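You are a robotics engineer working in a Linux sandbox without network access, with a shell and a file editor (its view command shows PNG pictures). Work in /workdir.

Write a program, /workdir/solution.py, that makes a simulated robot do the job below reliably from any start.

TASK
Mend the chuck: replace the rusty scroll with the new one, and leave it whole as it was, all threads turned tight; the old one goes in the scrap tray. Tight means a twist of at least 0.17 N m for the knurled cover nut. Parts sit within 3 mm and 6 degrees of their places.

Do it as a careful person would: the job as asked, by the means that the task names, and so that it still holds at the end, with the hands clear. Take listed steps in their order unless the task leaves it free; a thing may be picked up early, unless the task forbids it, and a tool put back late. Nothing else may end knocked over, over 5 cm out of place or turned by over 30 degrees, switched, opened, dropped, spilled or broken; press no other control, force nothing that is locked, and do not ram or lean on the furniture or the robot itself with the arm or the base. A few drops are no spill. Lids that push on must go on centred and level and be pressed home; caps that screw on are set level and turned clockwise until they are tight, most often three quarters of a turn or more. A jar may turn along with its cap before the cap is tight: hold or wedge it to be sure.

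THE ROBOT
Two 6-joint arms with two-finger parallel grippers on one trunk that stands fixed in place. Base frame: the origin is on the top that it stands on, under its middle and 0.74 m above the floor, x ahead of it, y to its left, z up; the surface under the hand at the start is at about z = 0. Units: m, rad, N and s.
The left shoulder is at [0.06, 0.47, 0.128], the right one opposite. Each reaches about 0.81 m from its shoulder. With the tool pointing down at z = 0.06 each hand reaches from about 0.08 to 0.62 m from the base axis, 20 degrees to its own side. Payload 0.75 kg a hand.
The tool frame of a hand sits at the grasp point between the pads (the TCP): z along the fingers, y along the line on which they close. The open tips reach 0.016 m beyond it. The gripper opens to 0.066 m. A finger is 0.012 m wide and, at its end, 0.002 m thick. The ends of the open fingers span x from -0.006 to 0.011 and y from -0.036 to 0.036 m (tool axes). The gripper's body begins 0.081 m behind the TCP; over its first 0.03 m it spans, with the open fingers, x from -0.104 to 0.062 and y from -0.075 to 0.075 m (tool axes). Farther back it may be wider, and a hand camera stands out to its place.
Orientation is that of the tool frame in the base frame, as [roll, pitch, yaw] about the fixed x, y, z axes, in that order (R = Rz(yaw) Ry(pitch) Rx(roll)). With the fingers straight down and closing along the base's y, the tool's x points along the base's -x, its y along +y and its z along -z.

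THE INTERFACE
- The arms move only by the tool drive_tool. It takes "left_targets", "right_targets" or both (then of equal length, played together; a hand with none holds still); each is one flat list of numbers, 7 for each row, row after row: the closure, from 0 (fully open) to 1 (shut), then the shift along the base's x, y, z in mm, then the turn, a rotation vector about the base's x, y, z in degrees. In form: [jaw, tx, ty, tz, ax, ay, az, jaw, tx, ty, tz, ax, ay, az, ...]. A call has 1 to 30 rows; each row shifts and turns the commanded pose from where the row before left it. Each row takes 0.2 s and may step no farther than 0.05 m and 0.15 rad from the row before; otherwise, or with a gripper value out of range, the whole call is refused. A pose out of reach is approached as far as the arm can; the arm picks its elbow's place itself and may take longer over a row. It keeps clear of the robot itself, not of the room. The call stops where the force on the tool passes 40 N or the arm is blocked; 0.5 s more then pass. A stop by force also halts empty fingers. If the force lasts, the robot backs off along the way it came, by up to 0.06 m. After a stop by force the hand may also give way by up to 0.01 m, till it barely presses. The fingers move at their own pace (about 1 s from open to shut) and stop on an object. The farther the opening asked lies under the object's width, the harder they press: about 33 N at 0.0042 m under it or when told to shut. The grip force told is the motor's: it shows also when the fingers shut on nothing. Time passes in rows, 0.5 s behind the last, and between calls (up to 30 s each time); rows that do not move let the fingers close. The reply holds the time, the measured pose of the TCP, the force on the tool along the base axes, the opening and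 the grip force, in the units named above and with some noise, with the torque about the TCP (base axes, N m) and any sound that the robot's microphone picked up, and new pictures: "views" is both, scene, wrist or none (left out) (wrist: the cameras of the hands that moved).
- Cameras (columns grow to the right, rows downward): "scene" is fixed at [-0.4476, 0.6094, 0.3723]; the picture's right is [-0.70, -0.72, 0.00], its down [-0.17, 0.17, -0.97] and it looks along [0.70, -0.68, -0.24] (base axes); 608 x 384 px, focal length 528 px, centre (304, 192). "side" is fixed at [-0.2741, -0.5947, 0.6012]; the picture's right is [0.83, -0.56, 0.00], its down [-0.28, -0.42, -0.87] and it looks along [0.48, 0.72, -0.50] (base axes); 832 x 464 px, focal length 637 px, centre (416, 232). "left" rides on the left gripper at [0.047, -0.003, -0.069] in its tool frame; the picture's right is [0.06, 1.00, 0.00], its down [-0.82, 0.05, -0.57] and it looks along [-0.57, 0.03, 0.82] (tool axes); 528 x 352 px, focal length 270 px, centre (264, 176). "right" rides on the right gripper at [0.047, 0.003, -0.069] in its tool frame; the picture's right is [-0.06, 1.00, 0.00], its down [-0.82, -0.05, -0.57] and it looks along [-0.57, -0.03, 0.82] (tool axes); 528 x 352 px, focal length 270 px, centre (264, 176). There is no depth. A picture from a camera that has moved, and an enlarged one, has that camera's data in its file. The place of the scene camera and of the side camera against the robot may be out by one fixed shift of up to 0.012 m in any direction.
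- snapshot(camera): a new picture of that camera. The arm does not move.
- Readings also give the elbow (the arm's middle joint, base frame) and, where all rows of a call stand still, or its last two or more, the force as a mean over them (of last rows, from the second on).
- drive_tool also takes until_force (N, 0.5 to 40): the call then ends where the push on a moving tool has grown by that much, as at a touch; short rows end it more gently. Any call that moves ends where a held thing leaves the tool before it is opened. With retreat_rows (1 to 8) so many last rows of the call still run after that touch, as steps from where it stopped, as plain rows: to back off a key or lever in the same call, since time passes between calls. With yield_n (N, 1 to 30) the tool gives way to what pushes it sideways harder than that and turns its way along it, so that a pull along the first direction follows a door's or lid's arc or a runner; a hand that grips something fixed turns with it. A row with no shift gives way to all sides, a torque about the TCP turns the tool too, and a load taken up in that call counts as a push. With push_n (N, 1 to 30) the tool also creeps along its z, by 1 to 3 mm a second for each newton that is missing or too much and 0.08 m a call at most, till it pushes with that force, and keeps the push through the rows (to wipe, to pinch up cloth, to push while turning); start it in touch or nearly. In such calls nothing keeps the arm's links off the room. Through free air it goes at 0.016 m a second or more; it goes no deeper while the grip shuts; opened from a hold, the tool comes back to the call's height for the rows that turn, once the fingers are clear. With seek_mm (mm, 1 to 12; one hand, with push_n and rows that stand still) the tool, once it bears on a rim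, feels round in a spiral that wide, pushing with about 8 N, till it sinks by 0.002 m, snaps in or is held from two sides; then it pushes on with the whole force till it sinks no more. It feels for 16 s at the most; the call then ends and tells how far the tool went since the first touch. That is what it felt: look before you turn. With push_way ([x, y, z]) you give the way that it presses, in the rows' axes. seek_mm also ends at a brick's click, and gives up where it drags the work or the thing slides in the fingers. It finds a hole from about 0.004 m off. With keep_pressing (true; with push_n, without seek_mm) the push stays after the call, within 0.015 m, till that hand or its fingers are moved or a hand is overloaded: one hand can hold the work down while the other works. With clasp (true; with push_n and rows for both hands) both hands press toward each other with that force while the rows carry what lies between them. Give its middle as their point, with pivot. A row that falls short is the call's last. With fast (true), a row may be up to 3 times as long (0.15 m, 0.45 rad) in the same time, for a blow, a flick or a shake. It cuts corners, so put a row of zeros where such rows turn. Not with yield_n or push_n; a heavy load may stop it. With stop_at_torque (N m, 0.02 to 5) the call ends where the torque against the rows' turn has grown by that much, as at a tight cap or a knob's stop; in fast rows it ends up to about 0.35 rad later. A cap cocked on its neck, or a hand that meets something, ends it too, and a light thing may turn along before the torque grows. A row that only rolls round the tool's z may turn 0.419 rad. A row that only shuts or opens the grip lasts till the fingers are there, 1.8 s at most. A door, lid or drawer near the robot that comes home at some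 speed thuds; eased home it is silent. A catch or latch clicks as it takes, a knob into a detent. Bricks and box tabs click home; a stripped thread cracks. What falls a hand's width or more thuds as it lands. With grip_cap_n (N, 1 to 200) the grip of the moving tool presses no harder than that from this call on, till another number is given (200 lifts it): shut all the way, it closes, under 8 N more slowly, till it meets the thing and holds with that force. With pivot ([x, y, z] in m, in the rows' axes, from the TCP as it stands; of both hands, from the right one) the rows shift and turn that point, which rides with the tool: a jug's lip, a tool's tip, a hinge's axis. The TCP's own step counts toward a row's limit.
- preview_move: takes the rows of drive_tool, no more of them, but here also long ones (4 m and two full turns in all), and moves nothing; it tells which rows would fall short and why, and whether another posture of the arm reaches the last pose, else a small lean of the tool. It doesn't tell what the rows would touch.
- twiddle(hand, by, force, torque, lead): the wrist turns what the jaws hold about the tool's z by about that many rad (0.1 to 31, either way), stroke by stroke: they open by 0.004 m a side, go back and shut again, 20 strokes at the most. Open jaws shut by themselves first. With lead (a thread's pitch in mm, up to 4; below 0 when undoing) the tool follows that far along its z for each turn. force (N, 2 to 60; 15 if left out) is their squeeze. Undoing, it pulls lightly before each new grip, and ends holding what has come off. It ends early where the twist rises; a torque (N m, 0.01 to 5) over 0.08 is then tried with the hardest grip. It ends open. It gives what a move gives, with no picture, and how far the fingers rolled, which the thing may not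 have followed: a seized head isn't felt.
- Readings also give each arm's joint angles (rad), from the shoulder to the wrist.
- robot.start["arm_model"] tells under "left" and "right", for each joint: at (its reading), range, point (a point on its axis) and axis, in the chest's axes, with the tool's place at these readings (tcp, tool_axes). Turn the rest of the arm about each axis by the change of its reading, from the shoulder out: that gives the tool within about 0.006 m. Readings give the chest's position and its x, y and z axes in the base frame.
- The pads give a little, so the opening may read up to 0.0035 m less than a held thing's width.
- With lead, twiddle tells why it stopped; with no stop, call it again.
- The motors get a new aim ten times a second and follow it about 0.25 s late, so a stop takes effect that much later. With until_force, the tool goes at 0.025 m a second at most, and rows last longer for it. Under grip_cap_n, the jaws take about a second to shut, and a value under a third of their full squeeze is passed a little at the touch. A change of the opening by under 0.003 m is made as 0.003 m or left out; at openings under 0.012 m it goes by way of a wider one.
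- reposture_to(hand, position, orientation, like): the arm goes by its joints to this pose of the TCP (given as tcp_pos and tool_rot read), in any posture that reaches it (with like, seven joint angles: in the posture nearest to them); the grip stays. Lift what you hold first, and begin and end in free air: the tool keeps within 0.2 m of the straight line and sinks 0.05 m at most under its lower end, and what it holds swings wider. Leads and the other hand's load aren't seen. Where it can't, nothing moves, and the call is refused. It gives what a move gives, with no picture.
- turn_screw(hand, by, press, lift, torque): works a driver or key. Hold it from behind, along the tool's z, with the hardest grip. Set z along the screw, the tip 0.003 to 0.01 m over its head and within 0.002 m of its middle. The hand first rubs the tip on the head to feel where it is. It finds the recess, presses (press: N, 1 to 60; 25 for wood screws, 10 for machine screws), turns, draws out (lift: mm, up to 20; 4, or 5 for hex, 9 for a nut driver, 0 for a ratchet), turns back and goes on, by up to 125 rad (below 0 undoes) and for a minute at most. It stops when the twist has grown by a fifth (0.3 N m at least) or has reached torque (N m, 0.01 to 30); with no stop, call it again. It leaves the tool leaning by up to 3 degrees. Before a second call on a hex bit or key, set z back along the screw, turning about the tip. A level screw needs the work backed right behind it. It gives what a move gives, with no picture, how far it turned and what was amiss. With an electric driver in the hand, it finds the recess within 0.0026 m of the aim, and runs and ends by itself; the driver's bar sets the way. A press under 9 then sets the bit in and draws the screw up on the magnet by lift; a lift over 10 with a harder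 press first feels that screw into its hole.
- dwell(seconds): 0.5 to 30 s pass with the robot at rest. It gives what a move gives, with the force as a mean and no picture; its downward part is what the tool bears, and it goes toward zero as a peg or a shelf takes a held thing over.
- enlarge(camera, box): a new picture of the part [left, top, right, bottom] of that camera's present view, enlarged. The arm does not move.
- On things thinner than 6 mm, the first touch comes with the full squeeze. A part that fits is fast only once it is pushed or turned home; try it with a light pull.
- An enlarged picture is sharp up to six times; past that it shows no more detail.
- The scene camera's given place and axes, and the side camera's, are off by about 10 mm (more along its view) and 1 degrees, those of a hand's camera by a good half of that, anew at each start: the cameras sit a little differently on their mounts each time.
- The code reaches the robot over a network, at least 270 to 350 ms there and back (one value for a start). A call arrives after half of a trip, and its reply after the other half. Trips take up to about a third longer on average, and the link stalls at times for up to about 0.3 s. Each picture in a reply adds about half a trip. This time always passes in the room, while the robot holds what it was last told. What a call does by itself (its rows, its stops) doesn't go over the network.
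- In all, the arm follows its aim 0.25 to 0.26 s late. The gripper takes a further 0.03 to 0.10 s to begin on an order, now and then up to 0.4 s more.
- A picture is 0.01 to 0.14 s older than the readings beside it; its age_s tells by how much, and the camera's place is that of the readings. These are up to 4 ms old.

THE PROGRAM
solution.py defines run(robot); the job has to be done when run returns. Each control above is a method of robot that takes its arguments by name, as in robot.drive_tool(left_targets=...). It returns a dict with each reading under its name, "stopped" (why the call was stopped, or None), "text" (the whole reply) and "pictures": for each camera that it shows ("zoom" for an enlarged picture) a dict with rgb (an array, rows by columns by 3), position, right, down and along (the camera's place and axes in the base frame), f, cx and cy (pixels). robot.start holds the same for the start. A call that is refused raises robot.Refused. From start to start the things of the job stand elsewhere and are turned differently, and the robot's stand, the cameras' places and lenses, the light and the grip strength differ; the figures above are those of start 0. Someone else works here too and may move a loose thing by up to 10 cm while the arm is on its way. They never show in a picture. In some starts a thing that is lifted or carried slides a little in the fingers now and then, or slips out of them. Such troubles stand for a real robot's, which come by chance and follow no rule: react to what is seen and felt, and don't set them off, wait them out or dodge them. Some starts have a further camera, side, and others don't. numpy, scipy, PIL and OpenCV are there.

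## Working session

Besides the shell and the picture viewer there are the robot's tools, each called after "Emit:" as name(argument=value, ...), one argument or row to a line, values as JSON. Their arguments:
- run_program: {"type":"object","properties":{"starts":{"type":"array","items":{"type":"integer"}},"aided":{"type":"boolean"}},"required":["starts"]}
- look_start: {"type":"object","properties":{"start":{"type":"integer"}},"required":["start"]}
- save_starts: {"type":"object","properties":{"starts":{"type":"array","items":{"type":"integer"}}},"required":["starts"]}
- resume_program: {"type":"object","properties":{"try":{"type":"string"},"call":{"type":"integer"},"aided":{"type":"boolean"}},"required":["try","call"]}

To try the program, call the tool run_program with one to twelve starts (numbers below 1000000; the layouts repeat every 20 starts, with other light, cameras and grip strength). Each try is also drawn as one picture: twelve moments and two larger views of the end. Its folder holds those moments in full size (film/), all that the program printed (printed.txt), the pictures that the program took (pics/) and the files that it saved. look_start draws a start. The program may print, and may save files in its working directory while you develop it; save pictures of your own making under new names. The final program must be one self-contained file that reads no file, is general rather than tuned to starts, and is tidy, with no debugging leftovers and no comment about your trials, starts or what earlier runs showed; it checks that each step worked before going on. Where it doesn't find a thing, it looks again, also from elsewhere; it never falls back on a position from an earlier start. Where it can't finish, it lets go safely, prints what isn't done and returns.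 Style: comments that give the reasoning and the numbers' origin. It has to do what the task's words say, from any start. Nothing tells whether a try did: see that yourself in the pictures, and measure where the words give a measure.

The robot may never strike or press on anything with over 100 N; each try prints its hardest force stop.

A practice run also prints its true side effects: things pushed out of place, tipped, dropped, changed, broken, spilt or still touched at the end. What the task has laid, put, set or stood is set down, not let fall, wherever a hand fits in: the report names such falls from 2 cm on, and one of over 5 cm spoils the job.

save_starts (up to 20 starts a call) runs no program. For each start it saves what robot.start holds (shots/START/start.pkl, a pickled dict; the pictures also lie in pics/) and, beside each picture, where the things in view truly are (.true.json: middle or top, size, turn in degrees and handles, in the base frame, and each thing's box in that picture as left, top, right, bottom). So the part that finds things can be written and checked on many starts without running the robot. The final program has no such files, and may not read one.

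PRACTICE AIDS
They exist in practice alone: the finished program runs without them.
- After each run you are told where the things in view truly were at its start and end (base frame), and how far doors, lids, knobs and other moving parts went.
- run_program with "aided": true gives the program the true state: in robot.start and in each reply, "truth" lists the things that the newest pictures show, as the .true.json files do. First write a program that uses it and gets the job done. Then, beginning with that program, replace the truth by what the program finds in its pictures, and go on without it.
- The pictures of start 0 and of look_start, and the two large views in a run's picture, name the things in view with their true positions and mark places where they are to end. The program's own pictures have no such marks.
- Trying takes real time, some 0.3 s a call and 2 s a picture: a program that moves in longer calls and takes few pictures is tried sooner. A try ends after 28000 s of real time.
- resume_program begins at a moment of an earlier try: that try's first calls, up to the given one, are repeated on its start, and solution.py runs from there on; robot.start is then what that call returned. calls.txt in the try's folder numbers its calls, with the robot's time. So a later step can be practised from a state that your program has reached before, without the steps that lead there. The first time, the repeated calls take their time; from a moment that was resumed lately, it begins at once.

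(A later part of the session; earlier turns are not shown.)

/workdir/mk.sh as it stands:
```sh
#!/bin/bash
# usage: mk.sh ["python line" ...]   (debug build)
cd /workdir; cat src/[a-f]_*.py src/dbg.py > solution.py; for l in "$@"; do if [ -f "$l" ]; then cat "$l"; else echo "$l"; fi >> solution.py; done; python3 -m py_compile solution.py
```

```bash
cd /workdir && cat src/f_job.py
```

```text
LOOKOUTS = [(0.17, -0.2, 90), (0.14, -0.25, 0), (0.22, -0.33, -40), (0.3, -0.42, 110), (0.22, -0.25, 190),
            (0.32, -0.56, 20)]


class Job:
    def __init__(self, robot):
        self.right, self.left = Hand(robot, 'right'), Hand(robot, 'left')
        self.table = Table()
        self.chuck = self.tray = None
        self.parts = []
        self.barred = []        # grasps on the way to which the hand met something

    def steps(self):
        def task(text, name, deliver):
            return text, lambda: [self.carry(self.right, part, deliver) for part in self.parts if part.name == name]
        def one(name, i, deliver):
            return name, lambda: self.carry(self.right, [p for p in self.parts if p.name == name][i], deliver)
        three = range(3)
        return [('find the chuck and the new scroll', self.survey),
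                ('find the scrap tray', self.survey_left),
                *[one('nut', i, self.park) for i in three],
                one('cover', 0, self.park),
                *[one('pinion', i, self.park) for i in three],
                ('put the rusty scroll in the tray', self.scrap),
                one('new scroll', 0, self.insert),
                *[one('pinion', i, self.insert) for i in three],
                one('cover', 0, self.insert),
                *[one('nut', i, self.screw_on) for i in three]]

    # Keeping clear

    def heights(self, without=None):
        things = [((0, 0), 0.055, 0.11)] + [((-0.39 * (z - 0.11), 0), 0.025, z + 0.02) for z in np.arange(0.11, 0.5, 0.04)]
        things += [(hand.shoulder, 0.09, 0.2) for hand in (self.right, self.left)]
        if self.chuck is not None:
            things += [(self.chuck[:3, 3], 0.118, 0.004), (self.chuck[:3, 3], 0.066, STUD_TOP)]
        if self.tray is not None:
            things.append((self.tray, 0.108, 0.032))
        things += [disc for p in self.parts if p.pose is not None and p is not without for disc in p.discs()]
        return self.table.heights(things)

    def intrusion(self, heights, T, points):
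        """How far each of these points of the tool lies under the heights when the tool is at T."""
        points = apply(T, points)
        return heights[self.table.index(points)] - points[:, 2]

    def travel(self, hand, target):
        """Go to the target, or as low over it as is clear. The way is kept low, so that a part that slips
        out does not fall far, and rises only where something stands."""
        heights = ndimage.maximum_filter(self.heights(hand.load), 7)
        points = hand_points(hand.width)
        if hand.load:
            points = np.vstack([points, apply(hand.held, hand.load.kind.hull)])
        poses = [hand.tool] + [hand.tool_at(q, hand.errors) for q in hand.path_to([target], 0.015)]
        if hand.load and hand.load.kind is PINION:
            poses = self.round_chuck(poses, hand.held)
        low = min(poses[0][2, 3], target[2, 3])
        for T in poses[1:-1]:
            arm = (T[:3, 3] - hand.shoulder) * [1, 1, 0]
            T[:3, 3] = hand.shoulder + arm * max(1, 0.19 / norm(arm)) + UP * low
        need = np.array([T[2, 3] + max(0, self.intrusion(heights, T, points).max() + 0.016) for T in poses])
        need[1:-1] = ndimage.maximum_filter1d(need, 3)[1:-1]
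        need = np.minimum(np.maximum.accumulate(need), np.maximum.accumulate(need[::-1])[::-1])
        way = []
        for i, T in enumerate(poses):
            for z in (need[i], need[min(i + 1, len(need) - 1)]):
                pose = shifted(T, UP * (max(z, need[i]) - T[2, 3]))
                if not way or norm(gap(way[-1], pose)) > 0.001:
                    way.append(pose)
        way = [T if T[2, 3] < 0.12 or hand.reaches(T) or (leant := hand.within_reach(T, T[:3, 3])) is None else leant
               for T in way]
        for _ in range(2):
            stopped = hand.move(*way, rest=1)
            if norm(gap(hand.tool, way[-1])[:3]) < 0.02:
                return
            way = way[int(np.argmin([norm(gap(hand.tool, T)) for T in way])):]
            if stopped:
                self.rise(hand, 0.03)
                way = [shifted(T, UP * 0.03) for T in way[:-1]] + way[-1:]
        raise GiveUp(f'the {hand.side} arm is held up on its way')

    def round_chuck(self, poses, held):
        """Bend a way that crosses the open chuck round its front: no finger gets at a pinion that falls inside."""
        c = self.chuck[:3, 3]
        places = np.array([(T @ held)[:3, 3] for T in poses]) * [1, 1, 0]
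        if norm(places - c, axis=1).min() > 0.05:
            return poses
        ends = [math.atan2(*(p - c)[1::-1]) for p in places[[0, -1]]]
        corners = np.array([places[0], *(c + 0.08 * level(a) for a in np.linspace(*ends, 12)), places[-1]])
        along = np.r_[0, np.cumsum(norm(np.diff(corners, axis=0), axis=1))]
        bent = np.transpose([np.interp(np.linspace(0, along[-1], len(poses)), along, x) for x in corners.T])
        return [shifted(T, by) for T, by in zip(poses, bent - places)]

    def rise(self, hand, by):
        hand.move(shifted(hand.tool, UP * by))

    def go_high(self, hand, x, y, yaw):
        """Go to a place above everything on the table, leaning outward if need be."""
        T = downward([x, y, 0.3], yaw)
        T = hand.within_reach(T, T[:3, 3])
        if T is None:
            return False
        first = shifted(hand.tool, UP * max(0, 0.29 - hand.tool[2, 3]))
        first = hand.within_reach(first, first[:3, 3])
        hand.move(*([] if first is None else [first]), T, step=0.03, rest=2)
        return True

    def withdraw(self, hand):
        x, y, _ = hand.shoulder
        self.go_high(hand, x + 0.2, y * 0.8, 0)

    # Looking

    def survey(self):
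        hand = self.right
        self.withdraw(self.left)
        shots = []
        for x, y, yaw in LOOKOUTS:
            if not self.go_high(hand, x, y, math.radians(yaw)):
                continue
            if len(hand.finger_sightings) < 3:
                hand.set_jaws((0.066, 0.04, 0.02)[len(hand.finger_sightings)])
                hand.sight_fingers()
                hand.set_jaws(0.066)
            shots.append(hand.look())
            self.sight_chuck(hand, shots[-1], closed_chuck())
        if self.chuck is None:
            raise GiveUp('the chuck is not in sight')
        self.chuck[:2, 3] -= hand.errors[12:14]
        hand.errors[12:14] = 0
        shots += self.calibrate(hand, [(0, 0.22, 0), (70, 0.21, 0), (150, 0.21, 0), (90, 0.19, -12), (110, 0.17, 0)])

        def part(name, kind, colour, place, yaw=0.0):
            seat = self.chuck @ upright(place, yaw)
            return Part(name, kind, colour, seat, seat)
        self.nuts = [part('nut', NUT, 'grey', s + UP * 0.092) for s in STUDS]
        self.cover = part('cover', COVER, 'green', UP * 0.088)
        self.pinions = [part('pinion', PINION, 'black', 0.056 * level(a) + UP * 0.077, a + np.pi) for a in SLOT_ANGLES]
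        self.old = part('rusty scroll', SCROLL, 'rust', UP * 0.0555)
        self.new = Part('new scroll', SCROLL, 'steel', self.old.seat)
        self.parts = [*self.nuts, self.cover, *self.pinions, self.old, self.new]
        for shot in shots:
            shot.T = hand.tool_at(shot.q, hand.errors) @ hand.mount
            self.table.note(shot)
        if not any(self.follow_up(hand, self.new, shot) for shot in shots):
            self.find(hand, self.new)

    def survey_left(self):
        hand = self.left
        self.withdraw(self.right)
        c = self.chuck[:3, 3]
        yaw = hand.outward(c)
        for width in (0.066, 0.04, 0.02):
            hand.set_jaws(width)
            hand.sight_fingers()
        hand.set_jaws(0.066)
        self.go_high(hand, *(c - 0.18 * level(yaw))[:2], yaw)
        self.sight_chuck(hand, hand.look(), closed_chuck())
        yaw = math.degrees(yaw)
        self.calibrate(hand, [(yaw, 0.22, 0), (yaw + 70, 0.21, 0), (yaw - 60, 0.2, 0), (yaw, 0.17, 0)])
        self.find_tray()
        self.withdraw(hand)

    def sight_chuck(self, hand, shot, shape):
        """Look for the chuck in the shot and, if it is there, calibrate the arm by it."""
        if len(hand.sightings) > 1:
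            priors = [self.chuck]
        else:
            yaws = np.radians(np.arange(0, 360, 15)) if self.chuck is None else [heading(self.chuck)]
            priors = [upright(p, yaw) for p in self.table.blobs(shot, 'green', 0.092, *COVER.blob)[:4] for yaw in yaws]
        spread = np.array([0.02] * 3 + [0.08] * 3)
        fits = [Fit([shot], shape, T, spread, COARSE) for T in priors]
        if not fits:
            return False
        fit = best_fit([shot], shape, max(fits, key=lambda f: f.hits).T, spread / 2, COARSE)
        if fit.score < 0.7 or fit.points < 150 or tilt(fit.T) > 0.25 or abs(fit.T[2, 3]) > 0.06:
            return False
        if self.chuck is None:
            self.chuck = upright(fit.T[:3, 3] * [1, 1, 0], heading(fit.T))
        hand.add_sighting(shot, fit, self.chuck)
        return True

    def calibrate(self, hand, views):
        """Sight the chuck from close above it, at these yaws, heights and leans."""
        c, shots = self.chuck[:3, 3], []
        for yaw, z, lean in views:
            yaw = math.radians(yaw)
            T = hand.within_reach(downward(c - 0.03 * level(yaw) + UP * z, yaw, math.radians(lean)), c + UP * 0.09)
            if T is not None:
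                hand.move(shifted(T, UP * max(0, hand.tool[2, 3] - T[2, 3]) / 2), T, step=0.03, rest=2)
                shots.append(hand.look())
                self.sight_chuck(hand, shots[-1], closed_chuck())
        if len(hand.sightings) < 3:
            raise GiveUp(f'the {hand.side} camera does not make out the chuck')
        return shots

    def find_tray(self):
        hand = self.left
        c = self.chuck[:3, 3]
        places = [] if self.tray is None else [(*self.tray[:2], hand.outward(c))]
        places += [(c[0], c[1] + 0.3, -np.pi / 2), (c[0], c[1] + 0.2, 0), (0.3, 0.3, np.pi / 2), (0.3, 0.45, 0)]
        for x, y, yaw in places:
            for _ in range(2):
                if not self.go_high(hand, *(np.array([x, y, 0]) - 0.06 * level(yaw))[:2], yaw):
                    break
                shot = hand.look()
                self.table.note(shot)
                found = self.table.blobs(shot, 'red', 0.024, 0.07, 0.085)
                if not found:
                    break
                if norm(found[0][:2] - (x, y)) < 0.04:
                    self.tray = found[0]
                    return
                x, y = found[0][:2]
        raise GiveUp('the scrap tray is not in sight')

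    def find(self, hand, part):
        """Measure where the part is: at its last known place, else near it, else anywhere on the table."""
        views = []
        if part.pose is not None:
            if self.inspect(hand, part, part.pose):
                return
            p, yaw = part.pose[:3, 3], heading(hand.tool) + np.pi
            views = [(*(p - 0.08 * level(yaw + a))[:2], yaw + a) for a in (0, 2.1, -2.1)]
        for x, y, yaw in views + [(x, y, math.radians(yaw)) for x, y, yaw in LOOKOUTS]:
            hand.set_jaws(0.066)
            if self.go_high(hand, x, y, yaw):
                shot = hand.look()
                self.table.note(shot)
                if self.follow_up(hand, part, shot):
                    return
        if part.kind is not PINION or norm(part.pose[:3, 3] - part.seat[:3, 3]) > 0.06:
            raise GiveUp(f'the {part.name} is not in sight')
        part.pose = part.seat

    def follow_up(self, hand, part, shot):
        return any(self.inspect(hand, part, guess) for guess in self.candidates(part, shot))

    def candidates(self, part, shot):
        """The poses of the spots in the shot that have the part's colour and outline and are no other known thing."""
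        k = part.kind
        heights = self.heights(part)
        others = [p for p in self.parts if p is not part and p.pose is not None]
        tip = 0.02 if k in (NUT, PINION) else 0.12
        for floor in (0, LID):
            for p in self.table.blobs(shot, part.colour, floor + 0.012, *k.blob):
                p = p + UP * floor
                on_chuck = norm(p[:2] - self.chuck[:2, 3]) < 0.065
                if (on_chuck != (floor > 0) or heights[self.table.index(p)] > floor + 2 * k.radius + 0.01
                        or any(norm(other.pose[:3, 3] - p) < 0.6 * other.kind.radius + 0.007
                               for other in others if floor == 0 or other.kind is k)):
                    continue
                fits = [Fit([shot], part.outline(T), T, [0.006] * 3 + [tip, tip, 0.2], MEDIUM) for T in part.ways_to_lie(p)]
                fit = max(fits, key=lambda f: f.score * (f.points > 50))
                if fit.score > 0.68 and fit.points > 50:
                    yield shifted(fit.T, UP * (floor - apply(fit.T, k.hull)[:, 2].min()))

    def perched(self, part, shot, guess):
        """The pose of a part that has come to lie higher or lower than guessed, maybe aslant, if there is one."""
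        spread = np.array([0.008, 0.008, 0.005, 0.12, 0.12, 0.15])
        fits = [Fit([shot], part.outline(guess), shifted(guess, UP * z), spread, COARSE)
                for z in np.arange(-0.042, 0.05, 0.007) if guess[2, 3] + z > -0.002]
        fit = max(fits, key=lambda f: f.score * (f.points > 50))
        if fit.score > 0.62 and fit.points > 50:
            yield fit.T

    def inspect(self, hand, part, guess):
        """Hover over the guessed pose and fit the part's outline; on success the part's pose is set."""
        k, before = part.kind, part.pose
        for _ in range(5):
            part.pose = guess
            T = None if guess is None else self.grasp(hand, part)
            if T is None:
                break
            hand.set_jaws(part.opening(T))
            self.travel(hand, shifted(T, UP * 0.045))
            shot = hand.look()
            self.table.note(shot)
            aslant = tilt(guess) > 0.08
            spread = np.r_[0.005, 0.005, 0.003, [0.06 if aslant else 0.015] * 2, 0.1]
            fit = best_fit([shot], part.outline(guess), guess, spread, COARSE, tries=8, enough=0.8)
            if k is NUT and not part.at_seat:
                T = fit.T @ rigid(turn([0, np.pi, 0]), 2 * DISC)
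                flipped = best_fit([shot], part.outline(T), T, spread, COARSE, tries=3)
                fit = max(fit, flipped, key=lambda f: f.score + 0.1 * part.toppled(f.T))
            if fit.score < (0.5 if part.at_seat else 0.6) or fit.points < 40:
                guess = next(itertools.chain(self.candidates(part, shot), self.perched(part, shot, guess)), None)
            elif norm(gap(guess, fit.T)[:3]) > 0.008:
                guess = fit.T
            else:
                part.pose = fit.T
                return True
        part.pose = before
        return False

    def measure_held(self, hand):
        """Fit the part in the fingers. The pads fix it along y and about x; it may slide otherwise."""
        k = hand.load.kind
< truncated lines 301-357 >
...round if tilt(pose) > 2.8 else [math.atan2(pose[1, 2], pose[0, 2])]
            middle = apply(pose, DISC)
            tips = middle + UP * max(0, 0.009 - middle[2])
            poses = [downward(tips, yaw + back * np.pi, lean if back else -lean)
                     for lean in (MOST_LEAN, MOST_LEAN / 2, 0) for yaw in faces for back in (1, 0)]
            return [shifted(T, -0.012 * T[:3, 2] - 0.003 * T[:3, 0]) for T in poses]
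        if k is PINION:
            yaws = [0, 0.1, -0.1, 0.2, -0.2, np.pi / 2, -np.pi / 2, np.pi]
        elif k is COVER:
            yaws = sorted(STUD_ANGLES, key=lambda a: abs(wrap(heading(part.seat) + a - hand.outward(part.seat[:3, 3]))))
        else:
            yaws = outward - heading(pose) + around
        leans = (0, 0.25, -0.25, 0.5, -0.5) if k in (NUT, PINION) else (0,)
        return [pose @ part.grasp(yaw, lean) for lean in leans for yaw in yaws]

    def carry(self, hand, part, deliver):
        """Pick the part up and deliver it; where it slips out or does not go home, find it and begin again."""
        misses = 0
        for _ in range(14):
            try:
                if hand.load is None and not self.pick(hand, part):
                    self.let_go(hand, part)
                    part.pose = part.pose.copy()
                elif misses == 3 or (hand.awkward and deliver != self.park):
                    misses = 0
                    self.park(hand, part)
                elif deliver(hand, part):
                    return
                else:
                    misses += 1
            except Slipped:
                print(f'The {part.name} slipped out of the fingers.')
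                T = hand.tool @ hand.held
                if norm(T[:2, 3] - part.seat[:2, 3]) < 0.01:
                    part.pose = part.seat if part.kind is PINION else shifted(part.nearest_seat(T), UP * part.kind.landing)
                else:
                    floor = min(self.heights(part)[self.table.index(T[:3, 3])], T[2, 3])
                    part.pose = part.lying(np.r_[T[:2, 3], floor * (floor > 0.02)], heading(T))
                self.let_go(hand, part)
        raise GiveUp(f'the {part.name} would not go to its place')

    def let_go(self, hand, part):
        hand.set_jaws(max(part.kind.opening, min(0.066, hand.width + 0.008)))
        self.rise(hand, 0.035)

    def pick(self, hand, part):
        """Grip the part and lift it; False if that fails."""
        if part.pose is not part.seat:
            self.find(hand, part)
        T = self.grasp(hand, part)
        if part.pose is part.seat or norm(gap(hand.tool, T)[3:]) > 0.3:
            hand.set_jaws(part.opening(T))
            self.travel(hand, shifted(T, UP * 0.04))
        if part.pose is part.seat and hand is self.left:
            self.sight_chuck(hand, hand.look(), open_chuck)
        if part.kind is NUT and part.at_seat:
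            self.unscrew(part)
        elif hand.descend(T):
            hand.set_jaws(0)
        elif hand.tool[2, 3] > T[2, 3] + 0.002:
            self.barred.append(T)
        if not hand.holds(part):
            return False
        held = inv(hand.tool) @ part.pose
        held[1, 3] = 0
        if part.kind is PINION and abs(held[1, 0]) < 0.7:
            shaft = held[:3, 0] * [1, 0, 1] / norm(held[::2, 0])
            across = np.array([0, np.sign(held[1, 1]), 0])
            held[:3, :3] = np.c_[shaft, across, np.cross(shaft, across)]
        hand.load, hand.held = part, held
        if part.pose[2, 3] < 0.02:
            self.table.bare |= self.table.disc(part.pose[:3, 3], part.kind.radius + 0.008)
        return self.lift(hand)

    def lift(self, hand):
        """Draw the part straight up till it is free; False if it is stuck."""
        part, T = hand.load, hand.tool
        height = 0.022 + part.kind.clear * part.at_seat
        for z in [*np.arange(0.004, height - 0.003, 0.007), height]:
            if hand.move(shifted(T, UP * z)) or hand.force[2] < -26:
                hand.touch(T, 0.004)
                return False
        self.measure_held(hand)
        return True

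    def release(self, hand):
        part = hand.load
        part.pose = hand.tool @ hand.held
        hand.set_jaws(hand.width + 0.005)
        hand.drive([np.zeros(6)] * 4)
        self.let_go(hand, part)

    def set_down(self, hand, rest):
        """Lower the part to this pose and let go; False if it met something too early."""
        self.travel(hand, shifted(rest @ inv(hand.held), UP * 0.025))
        self.measure_held(hand)
        T = rest @ inv(hand.held)
        if hand.descend(shifted(T, UP * 0.008)):
            hand.touch(T, 0.009)
            if hand.tool[2, 3] < T[2, 3] + 0.006:
                self.release(hand)
                return True
        self.rise(hand, 0.03)
        return False

    def resting(self, hand, p, yaw):
        """The pose in which to put the held part down at p: as it should lie, or as near to that as the hand can lean."""
        lean = np.clip(-hand.skew - hand.load.kind.pitch, -MOST_LEAN, MOST_LEAN)
        return hand.load.standing(p, (downward(p, yaw, lean) @ hand.held)[:3, :3])

    def free_spot(self, hand, part):
        """The nearest pose on bare table with room for the part and for the hand that takes it up again."""
        k, table, now = part.kind, self.table, hand.tool
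        heights = self.heights(part)
        bare = ndimage.binary_closing(table.bare, iterations=2) & (heights < 0.02) & ~table.disc(self.chuck[:3, 3], 0.11)
        for other in self.parts:
            if other is not part and other.pose is not None:
                bare &= ~table.disc(other.pose[:3, 3], other.kind.radius)
        room = ndimage.distance_transform_edt(bare) * table.CELL
        arm = table.cells - hand.shoulder
        reach, inward = norm(arm, axis=2), -np.sign(hand.shoulder[1]) * arm[..., 1]
        heights = ndimage.maximum_filter(heights, 7)
        points = hand_points(k.opening)
        points = points[points[:, 2] < -0.02]
        for margin, nearest, rear in ((0.028, 0.21, 0.03), (0.024, 0.19, -0.03), (0.016, 0.17, -0.03)):
            good = (room > k.radius + margin) & (reach > nearest) & (reach < 0.52)
            good &= (table.cells[..., 0] > rear) & (arm[..., 0] > -1.5 * inward)
            spots = table.cells[::2, ::2][good[::2, ::2]]
            for p in spots[np.argsort(norm(spots - now[:3, 3], axis=1))]:
                for roll in sorted(np.arange(-2.5, 2.6, 0.5), key=lambda roll: abs(roll - hand.q[5])):
                    rest = self.resting(hand, p, hand.outward(p) - roll)
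                    poses = [rest @ inv(hand.held)] + [rest @ part.grasp(0)] * (k is PINION)
                    if all(self.intrusion(heights, T, points).max() < -0.005 and hand.reaches(T) for T in poses):
                        return rest
        raise GiveUp(f'there is no room to put the {part.name} down')

    def park(self, hand, part):
        rest = self.free_spot(hand, part)
        if not self.set_down(hand, rest):
            self.table.bare &= ~self.table.disc(rest[:3, 3], part.kind.radius + 0.02)
            return False
        part.pose = part.lying(part.pose[:3, 3] * [1, 1, 0], heading(part.pose))
        return True

    def scrap(self):
        self.withdraw(self.right)
        self.find_tray()
        self.carry(self.left, self.old, self.put_in_tray)
        self.withdraw(self.left)

    def put_in_tray(self, hand, part):
        """Set the part down in the tray. If there is no tray round it, that has been moved: look for it again."""
        if self.set_down(hand, self.resting(hand, self.tray + UP * 0.004, hand.outward(self.tray))):
            shot, p = hand.look(), part.pose[:3, 3]
            (red, seen), (dull_red, _) = (self.table.flatten(shot, colour, 0.01) for colour in ('red', 'rust'))
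            around = seen & self.table.disc(p, 0.064) & ~self.table.disc(p, 0.054)
            if (red | dull_red)[around].sum() > 0.8 * around.sum():
                return True
        elif not self.park(hand, part):
            return False
        self.find_tray()
        return False

    def home(self, hand):
        """The tool's pose that puts the held part on its seat."""
        part = hand.load
        seat = part.seat
        if part.kind in (SCROLL, NUT):
            wish = hand.outward(seat[:3, 3]) + (START_ROLL if part.kind is NUT else 0)
            seat = upright(seat[:3, 3], wish - heading(hand.tool) - np.pi + heading(hand.tool @ hand.held))
        elif part.kind is COVER:
            turns = [seat @ upright([0, 0, 0], a) for a in SLOT_ANGLES]
            seat = next((T for T in turns if hand.reaches(T @ inv(hand.held))), seat)
        return shifted(seat, UP * part.kind.landing) @ inv(hand.held)

    def enter(self, hand, part):
        """Put the held part into its seat (a nut: on its thread) and keep hold; False if it stays high."""
        k = part.kind
        self.travel(hand, shifted(self.home(hand), UP * (k.clear + 0.02)))
        self.measure_held(hand)
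        T = self.home(hand)
        inward = part.seat[:3, 0] * (k is PINION)
        above = shifted(T, UP * (k.clear + 0.004) + 0.001 * inward)
        if hand.descend(above):
            hand.settle(above, 0.0005)
            if k is PINION:
                hand.touch(shifted(T, UP * 0.004 + 0.001 * inward))
                if hand.tool[2, 3] < T[2, 3] + 0.008:
                    hand.settle(shifted(T, UP * 0.002 - 0.0025 * inward), tries=2)
                    hand.touch(depth=0.012)
            else:
                hand.touch(T, 0.006)
                if hand.tool[2, 3] > T[2, 3] + (0.0007 if k is NUT else 0.002):
                    hand.drive([np.zeros(6)] * 10, push_n=6 if k is NUT else 10, seek_mm=3 if k is NUT else 4)
                    hand.touch(depth=hand.tool[2, 3] - T[2, 3] + 0.006)
                    self.measure_held(hand)
                    T = self.home(hand)
            miss = gap(T, hand.tool)
            if norm(miss[:2]) < 0.004 and miss[2] < (0.003 if k is PINION else 0.0022):
                return True
        hand.move(shifted(T, UP * (k.clear + 0.012)), step=0.005)
        return False

    def insert(self, hand, part):
        if not self.enter(hand, part):
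            return False
        self.release(hand)
        return self.seated(hand, part)

    # Nuts

    def regrip(self, nut, height, roll):
        """Let go of the nut, turn the wrist to this angle above it and grip it again; height is over its seat."""
        hand = self.right

        def pose(above):
            return downward(nut.seat[:3, 3] + UP * (height + NUT.grip[2] + above), heading(hand.tool) + np.pi)
        for _ in range(3):
            hand.set_jaws(NUT.opening)
            hand.move(pose(0.003), pose(0.026))
            hand.roll(roll - hand.q[5])
            if hand.descend(pose(0)):
                hand.set_jaws(0)
                if hand.holds(nut):
                    return True
        return False

    def stroke(self, nut, turned, angle, **options):
        """Grip the nut, which stands so many rad off its seat, and turn it; tells the new angle and if it stopped."""
        hand = self.right
        if not self.regrip(nut, np.clip(turned * PITCH, 0, THREAD), -math.copysign(START_ROLL, angle)):
            return turned, False
        before = hand.q[5]
        stopped = hand.roll(angle, **options)
        return turned - (hand.q[5] - before), stopped

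    def unscrew(self, nut):
        """Turn the nut till it is off its thread, and keep hold of it."""
        hand = self.right
        turned = np.clip(nut.pose[2, 3] - nut.seat[2, 3] - 0.003, 0, THREAD - 0.002) / PITCH
        tight = turned == 0
        for _ in range(16):
            if tight:
                turned, tight = self.stroke(nut, 0, -0.5, step=0.1)[0], False
            else:
                turned, tight = self.stroke(nut, turned, -2 * START_ROLL, stop_at_torque=0.15)
            if not hand.holds(nut):
                return
            z = hand.tool[2, 3]
            if (turned * PITCH > THREAD + 0.0001 and not tight) if nut.pose is nut.seat else not self.holds_down(hand):
                nut.pose = shifted(nut.seat, UP * (THREAD + hand.tool[2, 3] - z))
                return
        raise GiveUp('a nut does not come off')

    def screw_on(self, hand, nut):
        if not self.enter(hand, nut):
            return False
        before = hand.q[5]
        hand.roll(START_ROLL - before, stop_at_torque=0.12)
        if not self.holds_down(hand):
            return False
        hand.load, nut.pose = None, nut.seat.copy()
        drag = self.run_down(nut, THREAD / PITCH - (hand.q[5] - before))
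        tight = drag is not None and self.tighten(nut, drag)
        self.let_go(hand, nut)
        return tight and self.seated(hand, nut)

    @staticmethod
    def holds_down(hand):
        """Pull lightly: a nut that has taken its thread holds the hand down, a loose one comes along."""
        T = hand.tool
        for z in (0.004, 0.007, 0.01):
            hand.move(shifted(T, UP * z))
            if hand.force[2] < -11:
                break
        return hand.tool[2, 3] < T[2, 3] + 0.003

    def run_down(self, nut, turned):
        """Turn the nut till it bears. Gives the wrist's own friction, or None if the nut did not stop at its seat."""
        hand, drags = self.right, []
        for _ in range(11):
            step = 0.38 if turned > 2 * START_ROLL + 1 else 0.13
            turned, stopped = self.stroke(nut, turned, 2 * START_ROLL, step=step, stop_at_torque=0.12)
            if not hand.holds(nut):
                break
            if not stopped:
                drags.append(hand.torque[2])
            elif turned < np.pi and drags:
                return np.median(drags)
        return None

    def tighten(self, nut, drag):
        hand, twists, twist = self.right, [], 0
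        for _ in range(4):
            if twist > 0.25 or not self.regrip(nut, 0, 0):
                break
            for _ in range(9):
                hand.roll(0.05)
                twists.append(hand.torque[2] - drag)
            twist = sorted(twists)[-2]
        return twist > 0.17

    def leave(self):
        """Put down whatever is still held and take both hands out of the way."""
        for hand in (self.right, self.left):
            with contextlib.suppress(GiveUp, Slipped):
                if hand.load:
                    self.park(hand, hand.load)
            with contextlib.suppress(Slipped):
                if hand.load:
                    hand.touch(depth=hand.tool[2, 3])
            if hand.jaw == 1:
                hand.set_jaws(min(0.066, hand.width + 0.016))
            self.withdraw(hand)


START_ROLL = 2.8
MOST_LEAN = 0.63


def run(robot):
    job = Job(robot)
    steps = job.steps()
    try:
        while steps:
            steps[0][1]()
            steps.pop(0)
    except GiveUp as reason:
        print(f'Stopped, as {reason}. Not done:', '; '.join(name for name, _ in steps))
    job.leave()
```

```bash
cd /workdir && ./mk.sh w/x_inj.py && sed -n 298,360p src/f_job.py
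```

```text
    def measure_held(self, hand):
        """Fit the part in the fingers. The pads fix it along y and about x; it may slide otherwise."""
        k = hand.load.kind
        if (k is NUT and abs(hand.skew) > 0.3) or (k is PINION and hand.held[0, 0] > -0.5):
            return
        shot = hand.look([132, 88, 396, 264] if k in (NUT, PINION) else None)
        shot.T = hand.mount
        spread = np.array([0.002, 0.0004, 0.003, 0.01, 0.008 if k is PINION else 0.04, 0.08 if k is COVER else 0.005])
        fits = [Fit([shot], k.outline, shifted(hand.held, UP * slide), spread, COARSE) for slide in (0, 0.004, 0.008, 0.012)]
        fit = max(fits, key=lambda f: f.score + 0.1 * (f is fits[0]))
        if k is PINION and fit.score < 0.5:
            spread[4] = 0.08
            drooped = [nudged(hand.held, np.array([0, 0, 0.017, 0, 1, 0]) * a) for a in (0.15, 0.3, 0.45, 0.6)]
            fit = max([fit] + [Fit([shot], k.outline, T, spread, COARSE) for T in drooped],
                      key=lambda f: f.score + 0.2 * (f is fit))
        if fit.score > 0.45:
            hand.held = fit.T

    def seated(self, hand, part):
        """Check from above that the part which was let go lies in its seat. If not, it is to be found anew."""
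        k = part.kind
        spread = np.array([0.003, 0.003, 0.001 if k is PINION else 0.002, 0.01, 0.01, 0.03])
        seat = part.nearest_seat(part.pose)
        for _ in range(2):
            fit = best_fit([hand.look()], k.outline, seat, spread, MEDIUM, tries=4, enough=0.85)
            miss = gap(seat, fit.T)
            if fit.score > 0.42 and norm(miss[:2]) < 0.0025 and miss[2] < 0.0028:
                part.pose = part.seat
                return True
            self.rise(hand, 0.012)
        part.pose = seat.copy()
        return False

    # Handling

    def grasp(self, hand, part):
        """The tool's pose for taking the part: within reach, clear of its neighbours, with little turning."""
        heights = ndimage.maximum_filter(self.heights(part), 3)
        choices = []
        for i, T in enumerate(self.grasps(hand, part)):
            above = hand.within_reach(shifted(T, UP * 0.06), T[:3, 3] + UP * 0.06, 0.35)
            T = hand.within_reach(T if above is None else rigid(above[:3, :3], T[:3, 3]), T[:3, 3], 0.35)
            if T is None:
                continue
            if part.at_seat:
                return T
            cost = (self.intrusion(heights, T, hand_points(part.opening(T))) - 0.002).clip(0).sum()
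            cost += 0.03 * sum(norm(gap(T, B) * np.repeat([30, 1], 3)) < 0.5 for B in self.barred)
            if cost == 0:
                return T
            choices.append((cost, i, T))
        return min(choices)[2] if choices else None

    def grasps(self, hand, part):
        """The ways to take the part, the best first."""
        k, pose = part.kind, part.pose
        outward = hand.outward(pose[:3, 3])
        around = np.radians(sorted(range(-160, 161, 20), key=abs))
        if part.toppled(pose):
            faces = outward + around if tilt(pose) > 2.8 else [math.atan2(pose[1, 2], pose[0, 2])]
            middle = apply(pose, DISC)
            tips = middle + UP * max(0, 0.009 - middle[2])
            poses = [downward(tips, yaw + back * np.pi, lean if back else -lean)
```

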